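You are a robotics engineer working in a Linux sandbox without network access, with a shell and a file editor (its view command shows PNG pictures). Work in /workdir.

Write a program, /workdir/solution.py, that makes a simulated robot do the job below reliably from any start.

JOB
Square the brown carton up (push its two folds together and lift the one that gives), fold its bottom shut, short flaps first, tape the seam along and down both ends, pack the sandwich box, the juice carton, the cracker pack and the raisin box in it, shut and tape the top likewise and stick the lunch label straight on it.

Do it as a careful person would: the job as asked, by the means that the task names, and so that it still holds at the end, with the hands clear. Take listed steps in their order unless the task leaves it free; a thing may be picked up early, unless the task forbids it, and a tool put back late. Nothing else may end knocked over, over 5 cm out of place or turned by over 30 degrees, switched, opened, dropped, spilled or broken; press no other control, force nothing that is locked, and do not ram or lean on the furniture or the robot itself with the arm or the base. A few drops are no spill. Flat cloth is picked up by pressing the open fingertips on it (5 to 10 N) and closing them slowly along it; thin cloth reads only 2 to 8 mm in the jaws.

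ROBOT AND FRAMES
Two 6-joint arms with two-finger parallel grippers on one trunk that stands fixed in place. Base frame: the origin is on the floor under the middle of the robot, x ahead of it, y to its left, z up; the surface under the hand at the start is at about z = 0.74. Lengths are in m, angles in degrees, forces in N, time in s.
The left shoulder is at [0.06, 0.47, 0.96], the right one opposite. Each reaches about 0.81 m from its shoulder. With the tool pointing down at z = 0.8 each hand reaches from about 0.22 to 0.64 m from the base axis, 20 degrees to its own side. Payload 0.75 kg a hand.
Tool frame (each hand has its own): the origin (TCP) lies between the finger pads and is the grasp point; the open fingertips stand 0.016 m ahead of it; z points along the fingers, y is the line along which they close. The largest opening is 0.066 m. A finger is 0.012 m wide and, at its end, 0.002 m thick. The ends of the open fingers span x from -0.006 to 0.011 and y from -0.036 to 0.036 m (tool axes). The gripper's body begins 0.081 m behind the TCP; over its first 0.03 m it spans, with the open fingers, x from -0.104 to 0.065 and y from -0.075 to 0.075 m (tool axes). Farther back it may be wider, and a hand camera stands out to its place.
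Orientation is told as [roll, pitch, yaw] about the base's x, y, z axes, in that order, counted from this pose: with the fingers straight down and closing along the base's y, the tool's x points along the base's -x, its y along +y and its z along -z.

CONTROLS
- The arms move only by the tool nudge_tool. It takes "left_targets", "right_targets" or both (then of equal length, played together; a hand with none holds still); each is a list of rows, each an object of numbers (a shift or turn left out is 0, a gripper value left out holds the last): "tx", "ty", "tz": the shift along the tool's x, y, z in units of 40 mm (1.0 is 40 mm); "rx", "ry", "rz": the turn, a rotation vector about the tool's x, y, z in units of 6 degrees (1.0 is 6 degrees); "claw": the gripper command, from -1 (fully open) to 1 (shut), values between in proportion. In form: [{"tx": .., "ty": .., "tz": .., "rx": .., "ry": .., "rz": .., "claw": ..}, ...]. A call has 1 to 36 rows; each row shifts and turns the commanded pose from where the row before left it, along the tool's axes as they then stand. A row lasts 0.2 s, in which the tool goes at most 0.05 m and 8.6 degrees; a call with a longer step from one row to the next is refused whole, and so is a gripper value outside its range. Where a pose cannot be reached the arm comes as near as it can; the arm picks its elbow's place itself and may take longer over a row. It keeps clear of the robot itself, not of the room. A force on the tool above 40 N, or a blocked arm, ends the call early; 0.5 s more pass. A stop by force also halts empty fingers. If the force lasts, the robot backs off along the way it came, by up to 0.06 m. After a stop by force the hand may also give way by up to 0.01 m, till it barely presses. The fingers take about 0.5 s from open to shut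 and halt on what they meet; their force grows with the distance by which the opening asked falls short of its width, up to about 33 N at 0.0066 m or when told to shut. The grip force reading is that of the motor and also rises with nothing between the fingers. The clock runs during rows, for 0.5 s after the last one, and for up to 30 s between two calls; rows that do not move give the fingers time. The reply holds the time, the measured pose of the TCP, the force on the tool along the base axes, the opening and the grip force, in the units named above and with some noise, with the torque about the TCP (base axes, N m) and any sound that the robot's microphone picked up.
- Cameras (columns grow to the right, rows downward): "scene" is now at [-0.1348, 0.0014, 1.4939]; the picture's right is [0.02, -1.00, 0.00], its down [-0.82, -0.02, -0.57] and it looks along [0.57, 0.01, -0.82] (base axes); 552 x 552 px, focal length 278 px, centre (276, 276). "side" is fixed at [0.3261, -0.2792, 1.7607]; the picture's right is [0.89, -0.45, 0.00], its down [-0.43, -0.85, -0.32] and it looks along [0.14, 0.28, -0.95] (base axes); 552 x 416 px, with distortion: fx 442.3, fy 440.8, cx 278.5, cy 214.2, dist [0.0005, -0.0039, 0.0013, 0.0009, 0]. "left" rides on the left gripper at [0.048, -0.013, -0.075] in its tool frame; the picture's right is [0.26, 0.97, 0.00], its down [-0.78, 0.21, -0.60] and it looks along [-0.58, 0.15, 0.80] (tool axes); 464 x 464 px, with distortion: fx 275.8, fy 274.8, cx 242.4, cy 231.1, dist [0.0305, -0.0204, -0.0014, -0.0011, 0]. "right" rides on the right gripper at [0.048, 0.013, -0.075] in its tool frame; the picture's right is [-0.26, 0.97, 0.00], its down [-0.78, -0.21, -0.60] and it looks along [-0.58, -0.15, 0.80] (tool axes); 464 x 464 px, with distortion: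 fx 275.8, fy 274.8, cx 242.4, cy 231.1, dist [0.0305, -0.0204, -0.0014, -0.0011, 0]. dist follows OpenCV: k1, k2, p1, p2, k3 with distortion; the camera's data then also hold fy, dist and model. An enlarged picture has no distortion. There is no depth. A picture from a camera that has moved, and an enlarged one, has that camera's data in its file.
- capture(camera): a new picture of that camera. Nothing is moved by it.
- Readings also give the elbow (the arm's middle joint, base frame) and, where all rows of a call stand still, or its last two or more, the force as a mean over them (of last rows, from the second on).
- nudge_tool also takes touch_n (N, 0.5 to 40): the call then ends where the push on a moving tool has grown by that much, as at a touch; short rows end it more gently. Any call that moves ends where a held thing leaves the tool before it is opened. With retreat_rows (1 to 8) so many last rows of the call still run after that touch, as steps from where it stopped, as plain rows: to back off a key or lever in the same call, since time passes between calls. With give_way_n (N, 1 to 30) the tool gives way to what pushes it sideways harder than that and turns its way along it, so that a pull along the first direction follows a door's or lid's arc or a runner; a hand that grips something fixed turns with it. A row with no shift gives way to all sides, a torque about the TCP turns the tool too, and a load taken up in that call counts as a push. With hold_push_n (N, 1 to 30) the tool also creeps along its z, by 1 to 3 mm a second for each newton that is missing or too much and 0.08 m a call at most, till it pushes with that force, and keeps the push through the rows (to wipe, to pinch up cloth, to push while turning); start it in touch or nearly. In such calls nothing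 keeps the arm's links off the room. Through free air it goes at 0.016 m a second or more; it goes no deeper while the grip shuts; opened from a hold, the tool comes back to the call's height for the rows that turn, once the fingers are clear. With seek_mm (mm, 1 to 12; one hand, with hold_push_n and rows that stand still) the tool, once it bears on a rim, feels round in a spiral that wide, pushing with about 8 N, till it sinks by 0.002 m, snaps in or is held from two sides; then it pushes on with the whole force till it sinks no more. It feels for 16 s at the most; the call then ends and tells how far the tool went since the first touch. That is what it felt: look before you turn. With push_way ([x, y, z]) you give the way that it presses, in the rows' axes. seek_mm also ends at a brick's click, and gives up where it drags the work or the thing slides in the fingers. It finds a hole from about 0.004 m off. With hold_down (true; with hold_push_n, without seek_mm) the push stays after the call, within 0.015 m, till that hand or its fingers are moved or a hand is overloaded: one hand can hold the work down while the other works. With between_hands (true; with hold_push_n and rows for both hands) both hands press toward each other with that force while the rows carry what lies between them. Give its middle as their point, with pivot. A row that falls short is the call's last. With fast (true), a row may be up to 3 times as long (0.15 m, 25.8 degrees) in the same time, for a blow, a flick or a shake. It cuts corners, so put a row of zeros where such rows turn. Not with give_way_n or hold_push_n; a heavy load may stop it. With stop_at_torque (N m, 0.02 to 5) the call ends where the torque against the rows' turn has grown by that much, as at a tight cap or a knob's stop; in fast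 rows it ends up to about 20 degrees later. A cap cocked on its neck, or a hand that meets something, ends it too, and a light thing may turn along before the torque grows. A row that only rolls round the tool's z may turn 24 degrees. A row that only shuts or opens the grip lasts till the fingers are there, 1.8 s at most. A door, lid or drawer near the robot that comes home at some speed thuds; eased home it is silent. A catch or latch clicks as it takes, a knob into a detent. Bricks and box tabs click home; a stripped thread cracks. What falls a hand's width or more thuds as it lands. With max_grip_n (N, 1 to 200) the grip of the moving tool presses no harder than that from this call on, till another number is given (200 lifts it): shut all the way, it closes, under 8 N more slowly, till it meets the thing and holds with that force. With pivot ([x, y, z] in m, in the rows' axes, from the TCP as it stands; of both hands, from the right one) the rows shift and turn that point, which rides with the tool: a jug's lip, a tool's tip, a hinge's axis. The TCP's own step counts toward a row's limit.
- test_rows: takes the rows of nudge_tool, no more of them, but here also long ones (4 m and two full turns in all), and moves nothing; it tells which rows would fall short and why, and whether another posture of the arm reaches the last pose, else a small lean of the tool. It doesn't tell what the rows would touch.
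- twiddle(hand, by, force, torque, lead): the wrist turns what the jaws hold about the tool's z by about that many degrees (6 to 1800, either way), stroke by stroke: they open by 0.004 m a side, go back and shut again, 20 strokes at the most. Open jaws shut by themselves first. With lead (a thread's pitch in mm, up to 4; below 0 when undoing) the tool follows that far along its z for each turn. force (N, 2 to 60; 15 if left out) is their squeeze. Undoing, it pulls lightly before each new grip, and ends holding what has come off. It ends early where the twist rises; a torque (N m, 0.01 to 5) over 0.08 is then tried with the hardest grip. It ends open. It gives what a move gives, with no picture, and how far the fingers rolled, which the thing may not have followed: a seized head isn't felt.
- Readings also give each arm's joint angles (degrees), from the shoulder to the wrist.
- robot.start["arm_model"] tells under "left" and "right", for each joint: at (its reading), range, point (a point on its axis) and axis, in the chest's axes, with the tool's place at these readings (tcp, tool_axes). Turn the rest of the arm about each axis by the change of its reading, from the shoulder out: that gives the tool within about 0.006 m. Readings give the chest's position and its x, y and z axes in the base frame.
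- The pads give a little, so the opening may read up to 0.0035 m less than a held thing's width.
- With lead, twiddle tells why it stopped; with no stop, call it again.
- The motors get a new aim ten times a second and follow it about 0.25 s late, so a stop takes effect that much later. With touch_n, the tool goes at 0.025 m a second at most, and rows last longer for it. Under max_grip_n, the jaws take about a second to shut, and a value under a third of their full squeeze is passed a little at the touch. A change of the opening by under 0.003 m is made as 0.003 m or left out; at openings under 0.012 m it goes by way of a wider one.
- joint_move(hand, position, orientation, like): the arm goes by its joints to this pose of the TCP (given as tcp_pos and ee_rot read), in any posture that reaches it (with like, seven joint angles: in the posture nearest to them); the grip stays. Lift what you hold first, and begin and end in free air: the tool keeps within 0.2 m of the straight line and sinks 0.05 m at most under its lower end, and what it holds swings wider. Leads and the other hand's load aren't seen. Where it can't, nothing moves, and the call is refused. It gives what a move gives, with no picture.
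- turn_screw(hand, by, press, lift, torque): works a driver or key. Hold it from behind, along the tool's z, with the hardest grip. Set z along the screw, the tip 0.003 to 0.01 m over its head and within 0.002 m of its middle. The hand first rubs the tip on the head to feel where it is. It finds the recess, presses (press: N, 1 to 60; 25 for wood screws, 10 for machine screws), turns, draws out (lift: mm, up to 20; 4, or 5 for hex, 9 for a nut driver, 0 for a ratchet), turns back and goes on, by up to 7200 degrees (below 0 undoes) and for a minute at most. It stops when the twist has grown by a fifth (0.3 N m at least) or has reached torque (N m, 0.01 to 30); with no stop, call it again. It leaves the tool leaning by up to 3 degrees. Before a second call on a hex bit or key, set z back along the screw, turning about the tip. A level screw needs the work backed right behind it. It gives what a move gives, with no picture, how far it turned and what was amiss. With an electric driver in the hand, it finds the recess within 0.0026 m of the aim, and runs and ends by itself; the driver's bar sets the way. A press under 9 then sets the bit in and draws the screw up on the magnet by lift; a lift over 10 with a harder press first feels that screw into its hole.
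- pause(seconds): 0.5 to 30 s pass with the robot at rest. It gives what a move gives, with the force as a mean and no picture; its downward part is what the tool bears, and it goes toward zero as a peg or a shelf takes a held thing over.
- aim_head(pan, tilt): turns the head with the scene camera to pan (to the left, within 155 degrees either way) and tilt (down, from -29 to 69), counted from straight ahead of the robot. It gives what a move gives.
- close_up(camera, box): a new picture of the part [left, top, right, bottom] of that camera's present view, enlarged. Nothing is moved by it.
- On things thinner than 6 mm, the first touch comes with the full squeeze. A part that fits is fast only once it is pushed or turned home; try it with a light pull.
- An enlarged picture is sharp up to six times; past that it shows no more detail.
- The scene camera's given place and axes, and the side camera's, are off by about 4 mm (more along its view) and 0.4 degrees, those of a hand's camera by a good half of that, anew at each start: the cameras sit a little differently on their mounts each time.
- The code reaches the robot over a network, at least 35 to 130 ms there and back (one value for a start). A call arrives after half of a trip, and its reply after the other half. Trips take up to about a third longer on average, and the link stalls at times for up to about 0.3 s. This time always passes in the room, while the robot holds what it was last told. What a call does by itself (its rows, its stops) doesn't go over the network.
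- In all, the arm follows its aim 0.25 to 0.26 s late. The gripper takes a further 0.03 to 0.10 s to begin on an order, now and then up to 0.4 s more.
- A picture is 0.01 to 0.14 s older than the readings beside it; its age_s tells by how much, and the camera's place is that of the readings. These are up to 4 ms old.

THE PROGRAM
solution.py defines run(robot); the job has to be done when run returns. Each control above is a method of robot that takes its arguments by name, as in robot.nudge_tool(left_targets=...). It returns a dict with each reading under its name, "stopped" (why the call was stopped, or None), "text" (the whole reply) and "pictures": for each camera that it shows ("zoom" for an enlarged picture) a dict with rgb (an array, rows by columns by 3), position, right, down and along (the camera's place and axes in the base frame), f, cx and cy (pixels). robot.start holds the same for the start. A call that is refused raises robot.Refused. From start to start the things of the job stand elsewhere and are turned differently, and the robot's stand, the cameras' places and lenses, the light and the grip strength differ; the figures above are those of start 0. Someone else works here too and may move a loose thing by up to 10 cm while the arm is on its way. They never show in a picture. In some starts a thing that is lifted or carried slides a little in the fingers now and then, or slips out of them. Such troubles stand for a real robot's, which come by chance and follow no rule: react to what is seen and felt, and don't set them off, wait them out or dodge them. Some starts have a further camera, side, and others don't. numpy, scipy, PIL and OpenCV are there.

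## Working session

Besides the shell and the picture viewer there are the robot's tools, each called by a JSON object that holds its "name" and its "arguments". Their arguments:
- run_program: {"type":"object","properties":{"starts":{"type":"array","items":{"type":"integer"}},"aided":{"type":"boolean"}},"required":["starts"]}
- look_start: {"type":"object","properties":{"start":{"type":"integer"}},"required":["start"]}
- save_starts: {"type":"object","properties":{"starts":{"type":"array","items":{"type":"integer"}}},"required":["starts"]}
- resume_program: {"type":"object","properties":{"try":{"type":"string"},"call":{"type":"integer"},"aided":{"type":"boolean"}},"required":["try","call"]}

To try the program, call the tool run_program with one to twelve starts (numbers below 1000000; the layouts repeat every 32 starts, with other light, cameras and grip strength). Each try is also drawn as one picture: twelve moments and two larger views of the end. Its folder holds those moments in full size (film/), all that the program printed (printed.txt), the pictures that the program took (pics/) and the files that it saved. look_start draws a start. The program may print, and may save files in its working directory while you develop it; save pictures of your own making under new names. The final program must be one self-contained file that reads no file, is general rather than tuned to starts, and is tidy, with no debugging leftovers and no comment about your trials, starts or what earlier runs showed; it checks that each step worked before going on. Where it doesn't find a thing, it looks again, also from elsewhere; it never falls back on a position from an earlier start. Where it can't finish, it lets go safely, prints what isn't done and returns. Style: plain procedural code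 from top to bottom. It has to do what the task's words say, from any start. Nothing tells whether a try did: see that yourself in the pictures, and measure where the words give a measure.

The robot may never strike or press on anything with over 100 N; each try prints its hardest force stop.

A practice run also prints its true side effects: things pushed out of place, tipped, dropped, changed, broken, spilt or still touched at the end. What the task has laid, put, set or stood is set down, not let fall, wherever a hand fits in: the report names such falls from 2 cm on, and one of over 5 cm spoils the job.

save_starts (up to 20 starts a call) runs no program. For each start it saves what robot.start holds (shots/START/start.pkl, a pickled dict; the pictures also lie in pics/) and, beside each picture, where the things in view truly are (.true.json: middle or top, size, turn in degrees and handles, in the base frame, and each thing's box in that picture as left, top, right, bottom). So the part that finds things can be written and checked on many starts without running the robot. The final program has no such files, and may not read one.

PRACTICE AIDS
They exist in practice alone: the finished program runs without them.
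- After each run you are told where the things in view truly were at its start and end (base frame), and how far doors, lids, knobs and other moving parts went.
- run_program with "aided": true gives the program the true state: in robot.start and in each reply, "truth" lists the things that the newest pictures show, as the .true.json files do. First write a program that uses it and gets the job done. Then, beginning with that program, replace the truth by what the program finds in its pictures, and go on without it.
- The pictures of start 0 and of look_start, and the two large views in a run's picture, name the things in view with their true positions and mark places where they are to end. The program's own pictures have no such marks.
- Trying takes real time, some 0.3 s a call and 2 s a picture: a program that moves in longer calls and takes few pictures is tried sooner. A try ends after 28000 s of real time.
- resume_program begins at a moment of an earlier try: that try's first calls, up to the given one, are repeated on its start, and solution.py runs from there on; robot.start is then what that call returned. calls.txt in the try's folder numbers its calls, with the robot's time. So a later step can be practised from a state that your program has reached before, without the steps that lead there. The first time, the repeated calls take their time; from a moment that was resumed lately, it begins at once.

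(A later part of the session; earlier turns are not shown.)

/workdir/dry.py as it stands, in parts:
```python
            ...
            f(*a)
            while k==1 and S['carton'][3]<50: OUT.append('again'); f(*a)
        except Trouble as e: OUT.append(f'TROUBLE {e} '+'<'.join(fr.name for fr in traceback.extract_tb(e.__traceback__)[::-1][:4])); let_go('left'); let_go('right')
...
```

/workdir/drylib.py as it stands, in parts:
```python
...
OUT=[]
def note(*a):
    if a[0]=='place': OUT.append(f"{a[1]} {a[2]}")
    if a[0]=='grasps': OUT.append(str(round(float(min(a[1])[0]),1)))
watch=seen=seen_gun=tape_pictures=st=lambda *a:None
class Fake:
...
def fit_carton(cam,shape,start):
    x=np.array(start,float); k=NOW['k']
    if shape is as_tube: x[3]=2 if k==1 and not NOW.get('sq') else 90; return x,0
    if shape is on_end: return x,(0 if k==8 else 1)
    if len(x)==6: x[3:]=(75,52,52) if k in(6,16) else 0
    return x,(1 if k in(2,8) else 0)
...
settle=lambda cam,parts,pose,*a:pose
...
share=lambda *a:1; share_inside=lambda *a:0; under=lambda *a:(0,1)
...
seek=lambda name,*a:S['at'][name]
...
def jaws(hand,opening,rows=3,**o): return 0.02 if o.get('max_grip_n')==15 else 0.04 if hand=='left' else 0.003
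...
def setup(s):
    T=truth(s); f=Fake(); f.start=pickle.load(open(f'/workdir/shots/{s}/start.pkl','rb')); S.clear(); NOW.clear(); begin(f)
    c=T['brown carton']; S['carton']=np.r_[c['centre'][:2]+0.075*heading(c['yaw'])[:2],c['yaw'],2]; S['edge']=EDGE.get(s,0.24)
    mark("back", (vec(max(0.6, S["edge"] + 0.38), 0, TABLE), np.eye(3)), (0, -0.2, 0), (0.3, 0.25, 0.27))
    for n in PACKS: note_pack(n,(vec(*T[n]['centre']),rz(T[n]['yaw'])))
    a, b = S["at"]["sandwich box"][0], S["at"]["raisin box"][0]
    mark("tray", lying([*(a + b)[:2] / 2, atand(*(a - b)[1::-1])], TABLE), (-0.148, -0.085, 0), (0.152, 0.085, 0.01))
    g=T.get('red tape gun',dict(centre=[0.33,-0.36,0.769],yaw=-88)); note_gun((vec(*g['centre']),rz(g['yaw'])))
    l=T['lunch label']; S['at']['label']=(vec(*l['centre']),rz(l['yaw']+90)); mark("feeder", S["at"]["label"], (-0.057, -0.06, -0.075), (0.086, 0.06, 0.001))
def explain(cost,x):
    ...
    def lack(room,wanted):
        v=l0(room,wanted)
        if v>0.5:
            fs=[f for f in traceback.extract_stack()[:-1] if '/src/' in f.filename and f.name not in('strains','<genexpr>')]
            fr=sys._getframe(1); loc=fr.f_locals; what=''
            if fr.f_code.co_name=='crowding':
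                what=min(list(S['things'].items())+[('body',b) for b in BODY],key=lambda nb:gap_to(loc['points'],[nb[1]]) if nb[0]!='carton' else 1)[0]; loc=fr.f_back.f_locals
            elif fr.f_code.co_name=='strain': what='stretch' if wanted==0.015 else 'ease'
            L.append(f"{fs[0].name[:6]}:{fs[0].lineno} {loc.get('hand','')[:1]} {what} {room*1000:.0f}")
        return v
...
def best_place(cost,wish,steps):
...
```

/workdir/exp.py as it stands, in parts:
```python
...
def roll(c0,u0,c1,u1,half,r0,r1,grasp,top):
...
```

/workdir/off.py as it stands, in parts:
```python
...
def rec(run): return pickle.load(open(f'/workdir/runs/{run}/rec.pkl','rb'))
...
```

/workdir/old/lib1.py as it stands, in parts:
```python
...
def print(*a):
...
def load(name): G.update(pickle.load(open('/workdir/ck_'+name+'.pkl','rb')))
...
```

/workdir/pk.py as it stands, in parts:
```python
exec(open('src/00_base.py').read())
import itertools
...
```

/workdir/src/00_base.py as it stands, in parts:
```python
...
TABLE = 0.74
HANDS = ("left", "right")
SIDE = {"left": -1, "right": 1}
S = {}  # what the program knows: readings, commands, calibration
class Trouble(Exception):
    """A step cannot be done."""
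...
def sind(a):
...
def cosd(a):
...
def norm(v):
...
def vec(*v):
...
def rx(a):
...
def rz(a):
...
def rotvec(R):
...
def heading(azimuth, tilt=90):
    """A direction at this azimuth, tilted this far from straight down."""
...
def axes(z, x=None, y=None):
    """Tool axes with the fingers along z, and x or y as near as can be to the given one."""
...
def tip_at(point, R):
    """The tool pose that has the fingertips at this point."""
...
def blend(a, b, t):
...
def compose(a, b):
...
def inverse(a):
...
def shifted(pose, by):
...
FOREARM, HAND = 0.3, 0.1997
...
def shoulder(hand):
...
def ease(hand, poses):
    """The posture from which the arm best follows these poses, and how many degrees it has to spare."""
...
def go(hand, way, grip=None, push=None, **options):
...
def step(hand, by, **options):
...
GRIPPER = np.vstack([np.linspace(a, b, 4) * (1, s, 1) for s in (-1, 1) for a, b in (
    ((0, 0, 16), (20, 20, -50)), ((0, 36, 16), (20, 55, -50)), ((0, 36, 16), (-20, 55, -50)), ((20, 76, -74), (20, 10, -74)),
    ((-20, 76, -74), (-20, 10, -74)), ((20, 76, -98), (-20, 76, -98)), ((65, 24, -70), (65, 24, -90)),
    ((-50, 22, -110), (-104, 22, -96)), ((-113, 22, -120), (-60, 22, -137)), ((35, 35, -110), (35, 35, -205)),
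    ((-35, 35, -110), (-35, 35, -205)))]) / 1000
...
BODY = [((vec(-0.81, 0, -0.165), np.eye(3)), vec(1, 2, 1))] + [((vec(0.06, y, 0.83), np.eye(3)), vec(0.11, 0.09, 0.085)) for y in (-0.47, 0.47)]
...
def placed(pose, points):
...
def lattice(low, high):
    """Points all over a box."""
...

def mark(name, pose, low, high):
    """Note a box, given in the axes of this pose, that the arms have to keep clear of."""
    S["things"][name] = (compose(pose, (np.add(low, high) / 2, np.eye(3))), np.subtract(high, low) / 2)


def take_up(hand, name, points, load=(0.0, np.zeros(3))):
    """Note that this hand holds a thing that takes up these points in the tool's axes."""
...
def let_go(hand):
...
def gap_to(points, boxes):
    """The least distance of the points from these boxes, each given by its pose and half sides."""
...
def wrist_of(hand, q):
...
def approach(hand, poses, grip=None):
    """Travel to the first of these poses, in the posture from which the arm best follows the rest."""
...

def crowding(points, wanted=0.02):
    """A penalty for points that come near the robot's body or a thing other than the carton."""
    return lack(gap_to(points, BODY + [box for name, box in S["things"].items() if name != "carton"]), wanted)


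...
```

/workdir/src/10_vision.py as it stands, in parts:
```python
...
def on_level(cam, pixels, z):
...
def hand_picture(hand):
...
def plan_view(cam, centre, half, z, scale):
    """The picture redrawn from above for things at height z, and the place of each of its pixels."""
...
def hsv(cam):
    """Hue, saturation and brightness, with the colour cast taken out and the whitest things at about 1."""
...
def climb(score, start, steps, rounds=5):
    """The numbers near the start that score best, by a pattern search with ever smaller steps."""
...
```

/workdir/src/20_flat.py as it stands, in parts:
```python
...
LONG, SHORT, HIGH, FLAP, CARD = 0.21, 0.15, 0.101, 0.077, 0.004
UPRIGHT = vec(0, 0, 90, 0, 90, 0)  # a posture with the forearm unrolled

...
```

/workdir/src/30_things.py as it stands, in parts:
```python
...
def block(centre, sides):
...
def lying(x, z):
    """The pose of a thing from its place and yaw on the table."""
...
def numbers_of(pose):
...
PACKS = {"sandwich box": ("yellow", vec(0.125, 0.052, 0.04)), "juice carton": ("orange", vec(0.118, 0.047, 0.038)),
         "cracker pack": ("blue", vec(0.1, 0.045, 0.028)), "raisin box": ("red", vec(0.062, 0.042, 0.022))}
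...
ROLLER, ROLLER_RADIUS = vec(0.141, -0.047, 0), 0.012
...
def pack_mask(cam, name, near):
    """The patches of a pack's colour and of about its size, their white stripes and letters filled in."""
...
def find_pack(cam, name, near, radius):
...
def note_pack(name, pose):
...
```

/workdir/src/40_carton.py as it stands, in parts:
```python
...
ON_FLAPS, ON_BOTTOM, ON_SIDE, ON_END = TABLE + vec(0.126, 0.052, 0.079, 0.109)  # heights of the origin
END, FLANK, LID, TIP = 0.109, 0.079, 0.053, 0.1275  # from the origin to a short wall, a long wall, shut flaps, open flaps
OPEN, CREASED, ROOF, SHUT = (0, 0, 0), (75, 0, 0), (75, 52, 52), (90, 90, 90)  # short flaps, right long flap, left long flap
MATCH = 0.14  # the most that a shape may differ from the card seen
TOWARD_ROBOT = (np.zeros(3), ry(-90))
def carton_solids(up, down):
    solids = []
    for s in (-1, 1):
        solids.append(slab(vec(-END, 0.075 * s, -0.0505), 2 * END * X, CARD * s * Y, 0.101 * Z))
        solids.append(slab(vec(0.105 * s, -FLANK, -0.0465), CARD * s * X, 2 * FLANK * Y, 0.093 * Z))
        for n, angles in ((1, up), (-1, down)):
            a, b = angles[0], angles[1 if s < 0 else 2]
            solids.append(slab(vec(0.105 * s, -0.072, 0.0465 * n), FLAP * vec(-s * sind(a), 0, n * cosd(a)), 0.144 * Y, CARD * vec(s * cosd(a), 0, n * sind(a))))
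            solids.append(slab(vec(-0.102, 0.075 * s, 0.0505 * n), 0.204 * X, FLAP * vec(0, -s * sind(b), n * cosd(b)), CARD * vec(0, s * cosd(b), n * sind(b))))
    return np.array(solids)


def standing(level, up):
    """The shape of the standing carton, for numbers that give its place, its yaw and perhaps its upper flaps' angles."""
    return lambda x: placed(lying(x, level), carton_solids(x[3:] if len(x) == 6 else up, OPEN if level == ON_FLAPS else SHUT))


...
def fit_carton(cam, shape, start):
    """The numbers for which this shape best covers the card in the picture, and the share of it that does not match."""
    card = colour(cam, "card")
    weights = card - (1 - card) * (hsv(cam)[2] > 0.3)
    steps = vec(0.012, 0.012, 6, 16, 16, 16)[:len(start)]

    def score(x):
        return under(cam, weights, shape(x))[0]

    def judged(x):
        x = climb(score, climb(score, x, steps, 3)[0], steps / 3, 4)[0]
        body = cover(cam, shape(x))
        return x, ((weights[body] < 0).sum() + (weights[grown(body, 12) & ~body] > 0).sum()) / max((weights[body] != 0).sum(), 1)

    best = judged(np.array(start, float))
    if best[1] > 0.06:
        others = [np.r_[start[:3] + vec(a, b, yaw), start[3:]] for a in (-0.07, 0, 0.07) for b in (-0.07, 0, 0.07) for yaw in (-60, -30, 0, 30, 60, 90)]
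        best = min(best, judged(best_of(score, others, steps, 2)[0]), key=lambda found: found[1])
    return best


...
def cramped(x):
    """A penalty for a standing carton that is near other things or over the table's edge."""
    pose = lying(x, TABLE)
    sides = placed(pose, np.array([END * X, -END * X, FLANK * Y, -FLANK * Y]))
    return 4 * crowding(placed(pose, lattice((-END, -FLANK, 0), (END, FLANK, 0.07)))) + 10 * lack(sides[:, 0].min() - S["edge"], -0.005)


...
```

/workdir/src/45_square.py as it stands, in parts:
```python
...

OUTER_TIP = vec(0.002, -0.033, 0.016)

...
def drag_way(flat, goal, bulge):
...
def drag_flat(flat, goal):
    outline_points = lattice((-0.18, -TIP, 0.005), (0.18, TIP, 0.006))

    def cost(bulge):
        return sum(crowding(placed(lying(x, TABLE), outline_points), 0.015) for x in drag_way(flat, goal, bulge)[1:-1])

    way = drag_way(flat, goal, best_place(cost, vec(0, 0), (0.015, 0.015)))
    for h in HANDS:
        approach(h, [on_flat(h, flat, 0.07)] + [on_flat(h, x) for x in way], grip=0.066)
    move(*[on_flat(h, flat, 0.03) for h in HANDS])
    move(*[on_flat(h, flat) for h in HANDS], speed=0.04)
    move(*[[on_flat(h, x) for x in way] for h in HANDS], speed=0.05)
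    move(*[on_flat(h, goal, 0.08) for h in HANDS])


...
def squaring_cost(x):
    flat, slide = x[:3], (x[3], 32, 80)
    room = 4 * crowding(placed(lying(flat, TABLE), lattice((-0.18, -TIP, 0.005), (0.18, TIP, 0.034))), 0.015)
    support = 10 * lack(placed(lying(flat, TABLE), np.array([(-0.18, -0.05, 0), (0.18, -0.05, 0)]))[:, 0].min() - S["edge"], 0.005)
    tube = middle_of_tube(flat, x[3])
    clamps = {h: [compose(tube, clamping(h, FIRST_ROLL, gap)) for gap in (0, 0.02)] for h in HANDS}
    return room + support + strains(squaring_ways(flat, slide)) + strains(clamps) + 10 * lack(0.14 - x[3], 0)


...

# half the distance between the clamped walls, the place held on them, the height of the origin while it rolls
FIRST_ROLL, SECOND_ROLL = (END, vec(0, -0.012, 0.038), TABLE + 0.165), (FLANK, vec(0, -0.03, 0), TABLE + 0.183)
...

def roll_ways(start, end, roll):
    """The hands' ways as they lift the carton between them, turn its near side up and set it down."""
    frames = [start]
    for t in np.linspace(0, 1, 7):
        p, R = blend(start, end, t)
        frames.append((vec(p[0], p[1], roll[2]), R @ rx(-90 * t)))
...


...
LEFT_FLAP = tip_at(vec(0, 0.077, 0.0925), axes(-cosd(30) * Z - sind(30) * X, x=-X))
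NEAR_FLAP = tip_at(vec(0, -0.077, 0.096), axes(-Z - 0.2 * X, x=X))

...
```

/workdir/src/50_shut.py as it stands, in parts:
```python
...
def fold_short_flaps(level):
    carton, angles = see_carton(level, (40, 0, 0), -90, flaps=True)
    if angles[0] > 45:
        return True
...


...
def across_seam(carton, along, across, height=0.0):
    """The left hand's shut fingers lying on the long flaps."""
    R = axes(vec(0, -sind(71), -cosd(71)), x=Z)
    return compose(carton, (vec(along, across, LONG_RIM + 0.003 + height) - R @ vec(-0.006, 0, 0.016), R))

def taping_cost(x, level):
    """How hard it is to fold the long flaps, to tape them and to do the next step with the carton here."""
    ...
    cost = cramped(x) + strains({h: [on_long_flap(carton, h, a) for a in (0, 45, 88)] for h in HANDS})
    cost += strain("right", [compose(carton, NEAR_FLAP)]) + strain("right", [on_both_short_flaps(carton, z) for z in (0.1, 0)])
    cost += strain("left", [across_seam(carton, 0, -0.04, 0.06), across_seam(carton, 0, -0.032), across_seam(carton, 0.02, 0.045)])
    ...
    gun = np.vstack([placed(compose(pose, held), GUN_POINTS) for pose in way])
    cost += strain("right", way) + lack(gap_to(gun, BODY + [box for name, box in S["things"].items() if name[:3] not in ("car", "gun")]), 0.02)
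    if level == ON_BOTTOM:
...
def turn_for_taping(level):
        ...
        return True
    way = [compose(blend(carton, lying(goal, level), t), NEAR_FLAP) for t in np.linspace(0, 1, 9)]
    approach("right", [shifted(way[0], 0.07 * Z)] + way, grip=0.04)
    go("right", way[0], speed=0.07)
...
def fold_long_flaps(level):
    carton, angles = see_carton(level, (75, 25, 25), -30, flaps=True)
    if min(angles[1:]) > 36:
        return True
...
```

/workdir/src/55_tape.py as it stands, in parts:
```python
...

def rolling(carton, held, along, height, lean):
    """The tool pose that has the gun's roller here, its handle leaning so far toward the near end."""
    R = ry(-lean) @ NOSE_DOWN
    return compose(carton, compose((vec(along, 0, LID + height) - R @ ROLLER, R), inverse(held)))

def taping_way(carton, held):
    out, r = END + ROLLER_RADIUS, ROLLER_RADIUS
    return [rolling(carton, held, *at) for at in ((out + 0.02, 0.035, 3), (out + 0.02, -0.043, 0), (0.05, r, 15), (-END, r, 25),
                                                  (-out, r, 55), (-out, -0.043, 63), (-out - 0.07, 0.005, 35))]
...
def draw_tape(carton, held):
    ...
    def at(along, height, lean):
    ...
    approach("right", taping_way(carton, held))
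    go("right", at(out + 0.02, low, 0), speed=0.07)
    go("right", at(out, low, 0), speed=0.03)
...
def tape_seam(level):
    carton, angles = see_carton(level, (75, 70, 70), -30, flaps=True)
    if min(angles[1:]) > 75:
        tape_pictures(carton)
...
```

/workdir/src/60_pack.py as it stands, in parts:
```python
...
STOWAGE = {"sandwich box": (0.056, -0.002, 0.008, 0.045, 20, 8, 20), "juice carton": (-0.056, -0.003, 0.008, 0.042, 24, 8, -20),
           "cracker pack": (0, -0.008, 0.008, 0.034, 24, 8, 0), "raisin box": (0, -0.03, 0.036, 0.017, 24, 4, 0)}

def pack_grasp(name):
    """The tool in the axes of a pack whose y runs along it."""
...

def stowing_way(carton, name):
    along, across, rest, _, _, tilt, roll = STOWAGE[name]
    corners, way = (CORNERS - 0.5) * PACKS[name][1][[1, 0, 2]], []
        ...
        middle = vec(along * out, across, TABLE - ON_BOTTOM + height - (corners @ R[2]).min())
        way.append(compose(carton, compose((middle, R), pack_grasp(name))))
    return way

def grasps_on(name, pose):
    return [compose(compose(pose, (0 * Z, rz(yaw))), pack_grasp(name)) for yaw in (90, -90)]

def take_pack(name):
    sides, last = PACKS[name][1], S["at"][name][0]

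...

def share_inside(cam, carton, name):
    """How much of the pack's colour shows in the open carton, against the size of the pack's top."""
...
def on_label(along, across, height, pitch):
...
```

```bash
cd /workdir && python3 - <<'EOF'
import re
def sub(f,a,b,n=1):
    s=open(f).read(); assert a in s,(f,a); open(f,'w').write(s.replace(a,b))
sub('src/00_base.py','''def mark(name, pose, low, high):
    """Note a box, given in the axes of this pose, that the arms have to keep clear of."""
''','''def footprint(x, half):
    """Points all over a rectangle, deep enough in the table to tell how far it overlaps a thing."""
    return placed((vec(x[0], x[1], TABLE - 0.1), rz(x[2])), lattice((-half[0], -half[1], 0), (*half, 0))[::2])


def mark(name, pose, low, high):
    """Note a box that the arms have to keep clear of, in the axes of this pose; it reaches down to the floor."""
    low = (*low[:2], -TABLE)
''')
sub('src/45_square.py','''    outline_points = lattice((-0.18, -TIP, 0.005), (0.18, TIP, 0.006))

    def cost(bulge):
        return sum(crowding(placed(lying(x, TABLE), outline_points), 0.015) for x in drag_way(flat, goal, bulge)[1:-1])
''','''    def cost(bulge):
        return sum(crowding(footprint(x, FLAT), 0.015) for x in drag_way(flat, goal, bulge)[1:-1])
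''')
sub('src/45_square.py','4 * crowding(placed(lying(flat, TABLE), lattice((-0.18, -TIP, 0.005), (0.18, TIP, 0.034))), 0.015)','4 * crowding(footprint(flat, FLAT), 0.015)')
sub('src/45_square.py','OUTER_TIP = vec(0.002, -0.033, 0.016)','OUTER_TIP, FLAT = vec(0.002, -0.033, 0.016), (0.18, TIP)')
sub('src/40_carton.py','4 * crowding(placed(pose, lattice((-END, -FLANK, 0), (END, FLANK, 0.07))))','4 * crowding(footprint(x, (END, FLANK)))')
sub('src/00_base.py','BODY + [box for name, box in S["things"].items() if name != "carton"]), wanted)','body + [box for name, box in S["things"].items() if name != "carton"]), wanted)')
sub('src/00_base.py','def crowding(points, wanted=0.02):','def crowding(points, wanted=0.02, body=BODY):')
sub('src/45_square.py','crowding(footprint(x, FLAT), 0.015)','crowding(footprint(x, FLAT), 0.015, [])')
sub('src/45_square.py','crowding(footprint(flat, FLAT), 0.015)','crowding(footprint(flat, FLAT), 0.015, [])')
EOF
cat > t1.py <<'EOF'
exec(open('/workdir/drylib.py').read())
for s,level in ((10,ON_FLAPS),(10,ON_BOTTOM),(6,ON_FLAPS),(13,ON_FLAPS),(3,ON_FLAPS)):
    setup(s); cost=lambda x:taping_cost(x,level); t0=time.time()
    G=sorted((cost(vec(x,y,p)),x,y,p) for x in (0.34,0.37,0.40,0.43) for y in (-0.17,-0.13,-0.09,-0.05,-0.01) for p in (-40,-28,-16,-4,8,20))
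    print(s,level,round(time.time()-t0,1))
    for g in G[:3]:
        x,v=climb(lambda x:-cost(x),g[1:],(0.02,0.02,6),3); print('  ',x,round(-v,1),explain(cost,x))
EOF
python3 t1.py | sed 's/<lambd:[0-9]*//g;s/taping://g' | cut -c1-250
```

```text
10 0.866 0.8
   [  0.425  -0.045 -28.   ] 138.0 ['54   -21', '54 l stretch -17', '55 r stretch -2', '55 r stretch -1', '56 l stretch -46', '59 r stretch -62']
   [  0.425  -0.045 -28.   ] 138.0 ['54   -21', '54 l stretch -17', '55 r stretch -2', '55 r stretch -1', '56 l stretch -46', '59 r stretch -62']
   [  0.425  -0.045 -28.   ] 138.0 ['54   -21', '54 l stretch -17', '55 r stretch -2', '55 r stretch -1', '56 l stretch -46', '59 r stretch -62']
10 0.792 0.8
   [  0.43   -0.035 -25.   ] 77.8 ['54   -19', '54 l stretch -3', '56 l stretch -33', '59 r stretch -42']
   [  0.435  -0.035 -23.5  ] 77.5 ['54   -15', '54 l stretch -2', '55 r stretch 4', '56 l stretch -30', '59 r stretch -50']
   [  0.435  -0.035 -23.5  ] 77.5 ['54   -15', '54 l stretch -2', '55 r stretch 4', '56 l stretch -30', '59 r stretch -50']
6 0.866 0.7
   [  0.38  -0.04 -29.5 ] 32.7 ['56 l stretch -12', '59 r stretch -28', '62 r body 1']
   [  0.38  -0.04 -29.5 ] 32.7 ['56 l stretch -12', '59 r stretch -28', '62 r body 1']
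   [  0.38  -0.04 -29.5 ] 32.7 ['56 l stretch -12', '59 r stretch -28', '62 r body 1']
13 0.866 0.8
   [  0.34   -0.095 -19.   ] 12.9 ['56 l stretch 2', '59 r stretch -7', '62 r body -5']
   [  0.34  -0.07 -25.  ] 15.4 ['56 l stretch 6', '59 r stretch -0', '62 r body -15']
   [  0.34  -0.07 -25.  ] 15.4 ['56 l stretch 6', '59 r stretch -0', '62 r body -15']
3 0.866 0.8
   [  0.375  -0.01  -28.   ] 42.4 ['54  feeder 12', '55 r stretch 7', '55 r stretch 3', '59 r stretch -42', '59   11', '62 r body -1']
   [  0.335  -0.025 -25.   ] 32.4 ['54  feeder 6', '59 r stretch -17', '62 r body -18']
   [  0.34  -0.01 -25.  ] 36.6 ['54  feeder 8', '59 r stretch -29', '62 r body -15']
```

```bash
cd /workdir && cat > t1.py <<'EOF'
exec(open('off.py').read())
ims=[]
for s in (15,8,6,14,0,4,12,10):
    st=pickle.load(open(f'shots/{s}/start.pkl','rb')); cam=st['pictures']['scene']
    plan,pl=plan_view(cam,vec(0.55,0.05),(0.35,0.6),TABLE,0.0025); im=plan['rgb'].copy()
    def px(x,y): return (int((0.65-y)/0.0025),int((0.9-x)/0.0025))
    for x in (0.5,0.6,0.7):
        for y in (-0.2,-0.1,0,0.1,0.2,0.3): cv2.circle(im,px(x,y),1,(255,0,0) if x==0.6 else (0,0,255),-1)
    cv2.putText(im,str(s),(5,20),0,0.6,(0,0,255)); ims.append(im)
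cv2.imwrite('v/a.png',np.vstack([np.hstack(ims[i:i+3]+[ims[0]*0]*(3-len(ims[i:i+3]))) for i in range(0,8,3)])[...,::-1])
EOF
python3 t1.py
```

```text
(no output)
```

View /workdir/v/a.png

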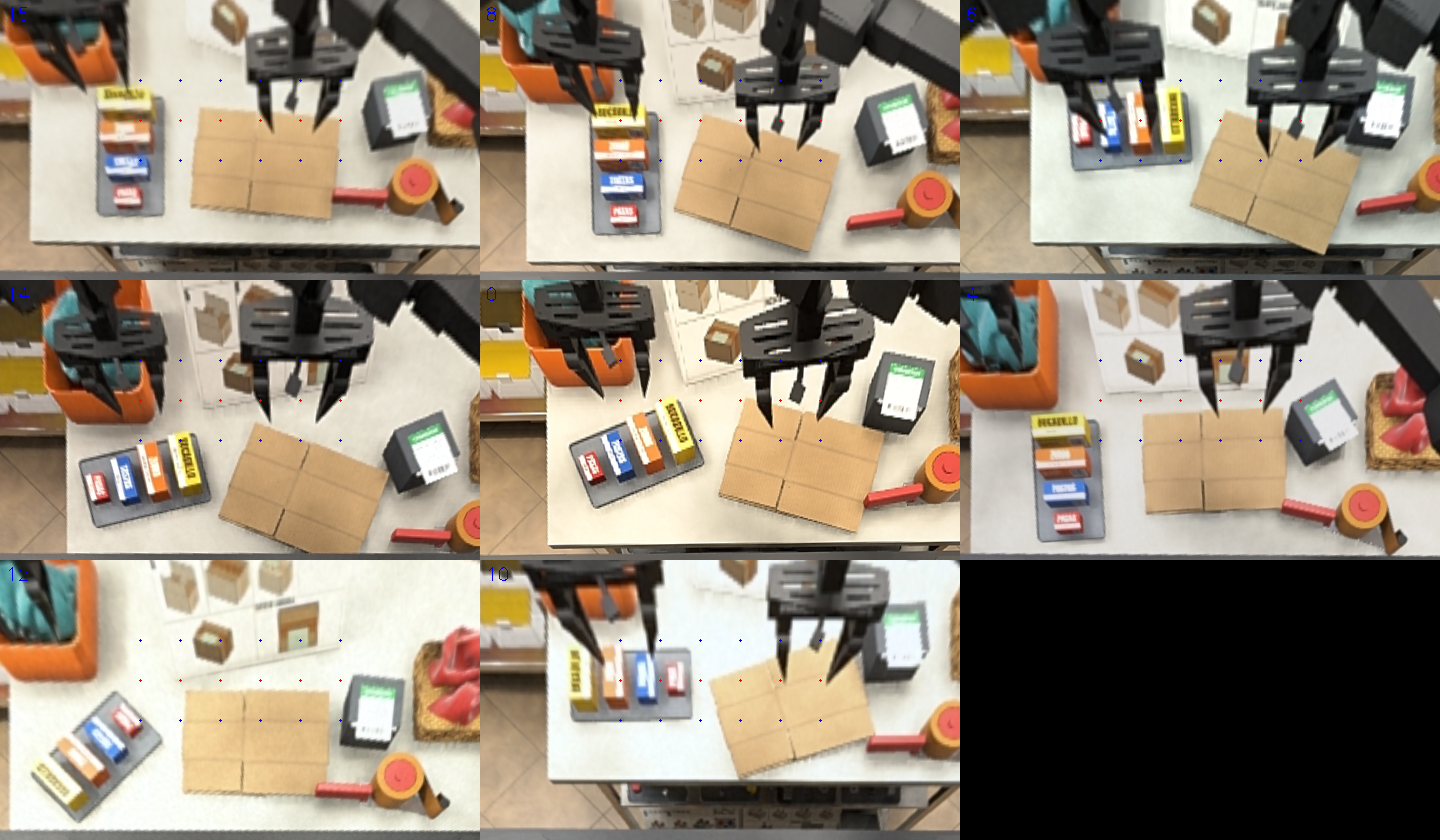

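```bash
cd /workdir && cat > t1.py <<'EOF'
exec(open('off.py').read())
rows=[]
for f in glob.glob('runs/0[45]*/rec.pkl'):
    r=pickle.load(open(f,'rb')); r=r[0] if isinstance(r,tuple) else r
    for e in r or []:
        d=e[-1]
        for h in HANDS:
            if h+'_joint angles' not in d: continue
            q=np.delete(d[h+'_joint angles'],2); s=norm(wrist_of(h,q)-shoulder(h))
            if s>0.53: rows.append((round(s,3),round(norm(d[h+'_ft_force'])),bool(d['stopped']),f[5:16],e[0]))
rows=sorted(set(rows))
for lo in np.arange(0.53,0.61,0.01):
    R=[r for r in rows if lo<=r[0]<lo+0.01]
    if R: print(round(lo,2),len(R),'F',np.percentile([r[1] for r in R],(10,50,90,100)),'stops',[r[3:] for r in R if r[2]][:6])
EOF
python3 t1.py; grep -h STOP runs/056*/log.txt | cut -c1-140 | head; cat > t2.py <<'EOF'
exec(open('/workdir/drylib.py').read())
for s in range(16):
    setup(s)
    print(s,[round(min(norm(p-HAND*R[:,2]-shoulder('left')) for p,R in grasps_on(n,S['at'][n])),3) for n in PACKS],'label',round(norm((lambda g:g[0]-HAND*g[1][:,2])(compose(S['at']['label'],on_label(-0.046,0,0,33)))-shoulder('right')),3),end=' | ')
EOF
python3 t2.py
```

```text
0.53 107 F [ 4.  15.  17.4 18. ] stops []
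0.54 36 F [ 5.   6.5 14.  29. ] stops []
0.55 20 F [ 3.9 13.5 18.  21. ] stops []
0.56 20 F [ 4.6  9.  16.  16. ] stops []
0.57 4 F [16.3 18.  19.7 20. ] stops [('040_start13', 195), ('040_start13', 192)]
0.58 7 F [ 5.   7.  17.6 20. ] stops [('040_start13', 191)]
0.59 2 F [19.4 21.  22.6 23. ] stops [('040_start13', 188)]
0.6 6 F [ 2.  5. 14. 18.] stops []
[86] STOP stopped in row 11 (right hand): the force on the tool passed its limit at 40 N (the readings are from after the stop); the command
[80] STOP stopped in row 7 (right hand): the force on the tool passed its limit at 40 N (the readings are from after the stop); the commande
[80] STOP stopped in row 7 (right hand): the force on the tool passed its limit at 40 N (the readings are from after the stop); the commande
[90] STOP stopped in row 1 (right hand): the force on the tool passed its limit at 67 N (the readings are from after the stop); the commande
0 [0.531, 0.456, 0.391, 0.327] label 0.302 | 1 [0.403, 0.336, 0.284, 0.239] label 0.293 | 2 [0.439, 0.361, 0.291, 0.223] label 0.187 | 3 [0.33, 0.271, 0.234, 0.209] label 0.375 | 4 [0.454, 0.374, 0.301, 0.229] label 0.262 | 5 [0.463, 0.386, 0.319, 0.253] label 0.205 | 6 [0.598, 0.537, 0.49, 0.446] label 0.308 | 7 [0.489, 0.428, 0.384, 0.343] label 0.195 | 8 [0.533, 0.453, 0.383, 0.312] label 0.249 | 9 [0.476, 0.434, 0.412, 0.395] label 0.292 | 10 [0.49, 0.497, 0.521, 0.545] label 0.338 | 11 [0.443, 0.364, 0.295, 0.227] label 0.172 | 12 [0.243, 0.294, 0.354, 0.414] label 0.293 | 13 [0.431, 0.421, 0.431, 0.445] label 0.272 | 14 [0.447, 0.374, 0.315, 0.258] label 0.141 | 15 [0.568, 0.488, 0.415, 0.344] label 0.298 | 
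```

```bash
cd /workdir && cat > ed.py <<'EOF'
def sub(f,a,b):
    f='/workdir/src/'+[x for x in __import__('os').listdir('/workdir/src') if x.startswith(str(f))][0]
    s=open(f).read(); assert a in s,(f,a); open(f,'w').write(s.replace(a,b))
def between(f,a,b,new):
    f='/workdir/src/'+[x for x in __import__('os').listdir('/workdir/src') if x.startswith(str(f))][0]
    s=open(f).read(); i=s.index(a); j=s.index(b,i) if b else len(s); open(f,'w').write(s[:i]+new+s[j:])
EOF
python3 - <<'EOF'
from ed import *
# ruler skew
sub(50,'R = axes(vec(0, -sind(71), -cosd(71)), x=Z)','R = axes(heading(-72, 71), x=Z)')
# gun comes in from the side
sub(55,'''def rolling(carton, held, along, height, lean):''','''def rolling(carton, held, along, height, lean, across=0.0):''')
sub(55,'vec(along, 0, LID + height) - R @ ROLLER','vec(along, across, LID + height) - R @ ROLLER')
sub(55,'((out + 0.02, 0.035, 3), (out + 0.02, -0.043, 0), (0.05, r, 15), (-END, r, 25),','((out + 0.015, 0, 0, -0.06), (out + 0.015, -0.043, 0), (out, r, 0), (0.05, r, 15), (-END, r, 25),')
sub(55,'go("right", at(out + 0.02, low, 0), speed=0.07)','go("right", at(out + 0.015, low, 0), speed=0.07)')
# rolls
between(45,'# half the distance between','def roll_ways','''# Half the distance between the clamped walls, the place held on them, the height of the origin while it rolls,
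# and how far the hands lean back at first.
FIRST_ROLL, SECOND_ROLL = (END, vec(0, -0.012, 0.038), TABLE + 0.165, 45), (FLANK, vec(0, -0.03, 0.005), TABLE + 0.183, 33)


def clamping(hand, roll, gap=0.0):
    """The open fingertips on a wall, in axes whose x runs from the left hand to the right one."""
    s, up = -SIDE[hand], rx(roll[3]) @ Z
    return tip_at(roll[1] - s * (roll[0] + gap) * X, axes(s * cosd(9) * X - sind(9) * up, x=-up))


''')
sub(45,'NEAR_FLAP = tip_at(vec(0, -0.077, 0.096), axes(-Z - 0.2 * X, x=X))','NEAR_FLAP = [tip_at(vec(0.01, -0.077, 0.096), axes(-cosd(lean) * Z - sind(lean) * X, x=X)) for lean in (11, 24)]')
sub(45,'strain("right", [compose(carton, NEAR_FLAP)])','strain("right", [compose(carton, NEAR_FLAP[1])])')
sub(50,'strain("right", [compose(carton, NEAR_FLAP)])','strain("right", [compose(carton, NEAR_FLAP[0])])')
sub(50,'''    way = [compose(blend(carton, lying(goal, level), t), NEAR_FLAP) for t in np.linspace(0, 1, 9)]
''','''    ways = [[compose(blend(carton, lying(goal, level), t), grasp) for t in np.linspace(0, 1, 9)] for grasp in NEAR_FLAP]
    way = min(ways, key=lambda way: strain("right", way))
''')
# carton shapes with a number for each flap
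between(40,'OPEN, CREASED','MATCH =','''OPEN, CREASED, ROOF, SHUT = (0, 0, 0, 0), (75, 75, 0, 0), (80, 80, 52, 52), (90, 90, 90, 90)  # the short flaps, the long flaps
''')
sub(40,'a, b = angles[0], angles[1 if s < 0 else 2]','a, b = angles[s > 0], angles[2 + (s > 0)]')
sub(40,'x[3:] if len(x) == 6 else up','x[3:] if len(x) > 3 else up')
sub(40,'vec(0.012, 0.012, 6, 16, 16, 16)','vec(0.012, 0.012, 6, 16, 16, 16, 16)')
sub(40,'''    weights = card - (1 - card) * (hsv(cam)[2] > 0.3)
''','''    in_view = on_level(cam, np.dstack(np.indices(card.shape)[::-1]), TABLE)[..., 0] > HIDDEN
    weights = card - (1 - card) * (hsv(cam)[2] > 0.3) * in_view
''')
sub(40,'MATCH = 0.14 ','HIDDEN = 0.232  # up to here the robot itself hides the table from its head\nMATCH = 0.14 ')
sub(50,'''(40, 0, 0), -90, flaps=True)
    if angles[0] > 45:''','''(45, 45, 0, 0), -90, flaps=True)
    if min(angles[:2]) > 30:''')
sub(50,'''(75, 25, 25), -30, flaps=True)
    if min(angles[1:]) > 36:''','''(75, 75, 25, 25), -30, flaps=True)
    if min(angles[2:]) > 36:''')
sub(55,'''(75, 70, 70), -30, flaps=True)
    if min(angles[1:]) > 75:''','''(85, 85, 70, 70), -30, flaps=True)
    if min(angles[2:]) > 75:''')
sub(30,'''mark("back", (vec(max(0.6, S["edge"] + 0.38), 0, TABLE), np.eye(3)), (0, -0.2, 0), (0.3, 0.25, 0.27))''','''back = max(0.58, S["edge"] + 0.34, footprint(S["carton"], FLAT)[:, 0].max() + 0.01)
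    mark("back", (back * X + TABLE * Z, np.eye(3)), (0, -0.22), (0.3, 0.21, 0.27))''')
sub(45,'OUTER_TIP, FLAT = vec(0.002, -0.033, 0.016), (0.18, TIP)','OUTER_TIP = vec(0.002, -0.033, 0.016)')
sub(20,'UPRIGHT = vec(0, 0, 90, 0, 90, 0)  # a posture with the forearm unrolled','FLAT = (0.18, 0.1275)  # half the sides of the flat carton')
# packs
between(60,'def pack_grasp','def stowing_way','''def pack_grasp(name, offset, lean):
    """The tool in the axes of a pack whose y runs along it."""
    return tip_at(vec(0, -offset, PACKS[name][1][2] / 2 - 0.014), axes(-cosd(lean) * Z - sind(lean) * Y, x=Y))


''')
sub(60,'along, across, rest, _, _, tilt, roll = STOWAGE[name]','along, across, rest, offset, lean, tilt, roll = STOWAGE[name]')
sub(60,'compose((middle, R), pack_grasp(name))','compose((middle, R), pack_grasp(name, offset, lean))')
between(60,'def grasps_on','def share_inside','''def easiest_grasp(name, pose, kinds):
    """The effort, and the tool in the pack's axes, of the best of these kinds of grasp from either end."""
    def effort(grasp):
        tool = compose(pose, grasp)
        return strain("left", [shifted(tool, 0.06 * Z), tool], name) + norm(rotvec(tool[1].T @ axes(0.4 * X - Z, x=-X))) / 100

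    grasp = min((compose((0 * Z, rz(yaw)), pack_grasp(name, *kind)) for yaw in (90, -90) for kind in kinds), key=effort)
    return effort(grasp), grasp


def look_for_pack(name):
    last = S["at"][name][0]

    def find(cam):
        return find_pack(cam, name, last, 0.03) or find_pack(cam, name, last, 0.14) or find_pack(cam, name, vec(0.38, 0.2), 0.34)

    note_pack(name, seek(name, find, "left", last, 0.2))
    return S["at"][name]


def take_pack(name, grasp):
    sides, pose = PACKS[name][1], S["at"][name]
    tool = compose(pose, grasp)
    approach("left", [shifted(tool, 0.06 * Z), tool], grip=0.066)
    go("left", shifted(tool, 0.03 * Z), speed=0.07)
    cam = hand_picture("left")
    own, solid = pack_mask(cam, name, pose[0]), block(0 * X, sides)
    near = settle(cam, [(own - 0.3, solid)], pose)
    note("pack", (near[0] - pose[0]) * 1000, numbers_of(near)[2] - numbers_of(pose)[2], share(cam, own, placed(near, solid)))
    if norm(near[0] - pose[0]) > 0.025 or share(cam, own, placed(near, solid)) < 0.55:
        raise Trouble(f"the {name} has been moved")
    tool = compose(near, grasp)
    go("left", shifted(tool, 0.025 * Z), grip=min(sides[1] + 0.022, 0.066), speed=0.05)
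    go("left", tool, speed=0.06)
    width = jaws("left", 0, 4)
    note("width", width)
    if not sides[2] - 0.006 < width < sides[1] + 0.005:
        raise Trouble(f"the fingers have missed the {name}")
    take_up("left", name, placed(inverse(grasp), lattice(-sides / 2, sides / 2)))
    step("left", 0.03 * Z, speed=0.05)
    step("left", 0.05 * Z)


def bring_nearer(name):
    """Take a pack that lies awkwardly in whatever way is easiest, and set it down on a free place."""
    sides, offset = PACKS[name][1], STOWAGE[name][3]
    grasp = easiest_grasp(name, S["at"][name], [(s * offset / 2, lean) for s in (-1, 0, 1) for lean in (5, 20, 35, 50)])[1]

    def cost(x):
        pose, ground = lying(x, TABLE + sides[2] / 2), footprint(x, sides[:2] / 2)
        room = crowding(ground, 0.03, (name,)) + lack(ground[:, 0].min() - S["edge"], 0.03)
        return 4 * room + strain("left", [compose(pose, grasp)], name) + easiest_grasp(name, pose, [STOWAGE[name][3:5]])[0]

    spots = [vec(x, y, yaw) for x in (0.33, 0.4, 0.47) for y in (0.2, 0.3, 0.4) for yaw in numbers_of(S["at"][name])[2] + vec(-45, 0, 45)]
    pose = lying(best_place(cost, min(spots, key=cost), (0.02, 0.02, 10)), TABLE + sides[2] / 2)
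    take_pack(name, grasp)
    tool = compose(pose, grasp)
    approach("left", [shifted(tool, 0.07 * Z), tool])
    go("left", tool, speed=0.06)
    jaws("left", 0.066)
    let_go("left")
    note_pack(name, pose)
    step("left", 0.07 * Z)


''')
sub(60,'''        take_pack(name)
    way = stowing_way''','''        effort, grasp = easiest_grasp(name, look_for_pack(name), [STOWAGE[name][3:5]])
        note("grasps", effort)
        if effort > 20:
            return bring_nearer(name)
        take_pack(name, grasp)
    way = stowing_way''')
between(0,'def crowding','',"""def crowding(points, wanted=0.02, but=("carton",)):
    \"\"\"A penalty for points that come near the things, but for those named.\"\"\"
    return lack(gap_to(points, [box for name, box in S["things"].items() if name not in but]), wanted)


def strain(hand, poses, handled="carton"):
    \"\"\"A penalty for poses at the limits of the arm, or with little room round the hand.\"\"\"
    stretch = max(norm(p - HAND * R[:, 2] - shoulder(hand)) for p, R in poses)
    points = np.vstack([placed(pose, GRIPPER) for pose in poses])
    room = crowding(points, 0.02, (handled,)) + lack(gap_to(points, BODY), 0.02)
    return lack(0.54 - stretch, 0.015) + lack(ease(hand, poses)[1] / 1000, 0.005) + room
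""")
sub(45,'0.015, [])','0.015)')
sub(40,'''4 * crowding(footprint(x, (END, FLANK))) + 10 * lack(sides[:, 0].min() - S["edge"], -0.005)''','''4 * crowding(footprint(x, (END, FLANK))) + 10 * lack(sides[:, 0].min() - max(S["edge"], 0.23), -0.005)''')
sub(50,'''lack(gap_to(gun, BODY + [box for name, box in S["things"].items() if name[:3] not in ("car", "gun")]), 0.02)''','''lack(gap_to(gun, BODY), 0.02) + crowding(gun, 0.02, ("carton", "gun", "gun handle"))''')
s=open('drylib.py').read()
s=s.replace("if len(x)==6: x[3:]=(75,52,52)","if len(x)>4: x[3:]=(75,75,52,52)").replace("str(round(float(min(a[1])[0]),1))","str(round(a[1],1))")
s=s.replace('''mark("back", (vec(max(0.6, S["edge"] + 0.38), 0, TABLE), np.eye(3)), (0, -0.2, 0), (0.3, 0.25, 0.27))''','''mark("back", (vec(max(0.58, S["edge"] + 0.34, footprint(S["carton"], FLAT)[:, 0].max() + 0.01), 0, TABLE), np.eye(3)), (0, -0.22), (0.3, 0.21, 0.27))''')
s=s.replace("what=min(list(S['things'].items())+[('body',b) for b in BODY],key=lambda nb:gap_to(loc['points'],[nb[1]]) if nb[0]!='carton' else 1)[0]","what=min(S['things'].items(),key=lambda nb:gap_to(loc['points'],[nb[1]]) if nb[0] not in loc['but'] else 1)[0]")
s=s.replace("else 'ease'","else 'ease' if wanted==0.005 else 'body'").replace('''{fs[0].name[:6]}:{fs[0].lineno} ''','').replace("if v>0.5","if v>1.5")
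open('drylib.py','w').write(s)
s=open('dry.py').read()
s=s.replace("            while k==1","            if f is pack and a[0] in S['things']: f(*a)\n            while k==1").replace("OUT.append('again'); f(*a)","n=len(OUT); f(*a); OUT[n:]=['again']*(S['carton'][3]<50)")
open('dry.py','w').write(s)
EOF
cat > dr.sh <<'EOF'
(python3 dry.py 0 1 2 3 4 5 6 7 > /tmp/a.txt 2>&1 &  python3 dry.py 8 9 10 11 12 13 14 15 > /tmp/b.txt 2>&1; wait); cat /tmp/a.txt /tmp/b.txt | sed 's/  */ /g' | grep -E "${1:-layout|\{|<|TROU|Error|File}" | tr '\n' '|' | sed 's/|---/\n/g; s/0\././g; s/ ; / /g; s/\[ /[/g; s/ \]/]/g'
EOF
bash dr.sh
```

```text
--- layout 0 [.434 -.154 -106.]| File "/workdir/dry.py", line 11, in <module>| while k==1 and S['carton'][3]<50: n=len(OUT); f(*a); OUT[n:]=['again']*(S['carton'][3]<50)|TypeError: can't multiply sequence by non-int of type 'numpy.bool'
 layout 8 [.438 -.045 -108.]| File "/workdir/dry.py", line 11, in <module>| while k==1 and S['carton'][3]<50: n=len(OUT); f(*a); OUT[n:]=['again']*(S['carton'][3]<50)|TypeError: can't multiply sequence by non-int of type 'numpy.bool'|
```

```bash
cd /workdir && sed -i "s/\['again'\]\*(S\['carton'\]\[3\]<50)/['again']*int(S['carton'][3]<50)/" dry.py && bash dr.sh
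```

```text
--- layout 0 [.434 -.154 -106.]|4 [.37 -.075 -26.5] 5.51 {r stretch 1, r body 3}|7 [.405 . -14.5] 2.73 {r body 3}|14 [.37 -.05 -29.5] 2.74 { 3}|17 <right gap -.002 ends .142 -.002> <left gap -.002 ends .112 -.002>
 layout 1 [.419 .016 -73.]|2 [.365 -.01 -9.] 3.9 {r feeder 0}|4 [.345 -.045 -25.] 9.24 {r stretch 1, r body -7}|7 [.385 .03 -22.] 7.37 {r body -7}|14 [.345 -.04 -22.] 3.61 { 1}|17 <right gap -.002 ends .163 -.002> <left gap -.002 ends .112 -.002>
 layout 2 [.301 -.058 -10.]|4 [.335 -.08 -28.] 9.28 {r body -10}|7 [.425 . -1.] 9.09 {r body -10}|14 [.33 -.05 -28.] 3.76 { 1}|17 <right gap -.002 ends .136 -.002> <left gap -.002 ends .112 -.002>
 layout 3 [.398 .064 -83.]|2 [.365 -.005 -9.] 3.9 {r feeder 0}|4 [.325 -.05 -26.5] 26.23 { feeder 6, r stretch -5, r body -10}|7 [.425 .1 -1.] 9.09 {r body -10}|8 [.32 .02 -111.] .05 <left gap .011 ends .112 .017>|14 [.33 -.025 -26.5] 7.52 { 1}|17 <right gap -.002 ends .134 -.002> <left gap -.002 ends .112 -.002>
 layout 4 [.457 .013 -88.]|4 [.34 -.045 -23.5] 9.63 {r stretch 0, r body -7}|7 [.415 .025 -1.] 7.46 {r body -7}|14 [.35 -.045 -28.] 3.38 { 2}|17 <right gap -.002 ends .141 -.002> <left gap -.002 ends .112 -.002>
 layout 5 [.299 -.122 -115.]|4 [.335 -.08 -28.] 9.28 {r body -10}|7 [.425 . -1.] 9.09 {r body -10}|8 [.315 .02 -94.5] 1.67 {l stretch 3}|14 [.33 -.05 -28.] 3.76 { 1}|17 <right gap -.002 ends .136 -.002> <left gap -.002 ends .112 -.002>
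 layout 6 [.442 -.128 -111.]|4 [.386 -.065 -28.] 9.92 {l stretch -0, r stretch -11}|17 <right gap -.002 ends .153 -.002> <left gap -.002 ends .112 -.002>
 layout 7 [.423 -.091 -67.]|4 [.37 -.075 -26.5] 5.24 {r stretch 1, r body 3}|7 [.425 . -1.] 2.73 {r body 3}|14 [.375 -.05 -29.5] 2.62 { 4}|17 <right gap -.002 ends .144 -.002> <left gap -.002 ends .112 -.002>
 layout 8 [.438 -.045 -108.]|4 [.37 -.075 -26.5] 5.24 {r stretch 1, r body 3}|7 [.425 . -1.] 2.73 {r body 3}|14 [.375 -.05 -28.] 2.62 { 4}|17 <right gap -.002 ends .150 -.002> <left gap -.002 ends .112 -.002>
 layout 9 [.412 -.095 -103.]|4 [.34 -.08 -23.5] 8.32 {r body -7}|7 [.405 . -1.] 7.74 {r body -7}|14 [.335 -.05 -28.] 3.61 { 1}|17 <right gap -.002 ends .138 -.002> <left gap -.002 ends .112 -.002>
 layout 10 [.52 -.127 -73.]|1 [.42 -.08 -9. .12] 2.87 {r gun handle 3} [.049 .011] .04|4 [.43 -.055 -29.5] 72.39 {l stretch -31, r stretch -0, r stretch 3, l stretch -1, r stretch -43}|6 <right gap .007 ends .082 .013>|8 [.41 .035 -117.] 18.28 {l stretch -13, l stretch -0}|14 [.435 -.045 -28.] 31.9 {l stretch -22, r stretch -20}|17 <right gap -.002 ends .032 -.002> <left gap -.002 ends .112 -.002>
 layout 11 [.293 -.047 -114.]|1 [.34 -.045 -93. .12] 5.43 {l tray -3} [. .] .0|4 [.335 -.08 -28.] 9.28 {r body -10}|6 <right gap -.005 ends -.010 .078> <right gap -.010 ends .075 -.010>|7 [.425 . -1.] 9.09 {r body -10}|14 [.33 -.05 -28.] 3.76 { 1}|16 <right gap -.005 ends -.010 .082> <right gap -.011 ends .061 -.010>|17 <right gap -.002 ends .136 -.002> <left gap -.002 ends .112 -.002>
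 layout 12 [.433 .017 -92.]|1 [.37 .065 -94.5 .135] 5.7 {l tray -1} [.011 .015] 7.28 { gun handle -1, gun handle 1, tray 3}|2 [.365 .01 -9.] 3.9 {r feeder 0}|4 [.335 -.035 -23.5] 13.89 {r stretch -1, r body -10}|7 [.43 .045 -4.] 9.09 {r body -10}|14 [.335 -.025 -25.] 4.45 { 1}|17 <right gap -.002 ends .141 -.002> <left gap -.002 ends .112 -.002>
 layout 13 [.448 .014 -79.]|4 [.37 -.075 -26.5] 5.39 {r stretch 1, r body 3}|7 [.425 .005 -1.] 2.73 {r body 3}|14 [.37 -.05 -29.5] 2.74 { 3}|17 <right gap -.002 ends .142 -.002> <left gap -.002 ends .112 -.002>
 layout 14 [.358 -.109 -112.]|1 [.43 -.06 -84. .065] 26.39 {l tray -20, r feeder -5} [.011 .] 2.57 { feeder 2}|4 [.335 -.08 -28.] 9.28 {r body -10}|7 [.425 . -1.] 9.09 {r body -10}|8 [.31 . -114.] 1.74 {l stretch 3}|14 [.33 -.05 -28.] 3.76 { 1}|17 <right gap -.002 ends .032 -.002> <left gap -.002 ends .112 -.002>
 layout 15 [.492 -.013 -95.]|4 [.37 -.075 -26.5] 5.24 {r stretch 1, r body 3}|7 [.425 . -1.] 2.73 {r body 3}|9 24.2 [.335 .205 -35.] 14.7 {l carton -13, l carton -8, l carton -8} 9.8 <left gap -.006 ends .112 -.006>|17 <right gap -.002 ends .154 -.002> <left gap -.002 ends .112 -.002>|
```

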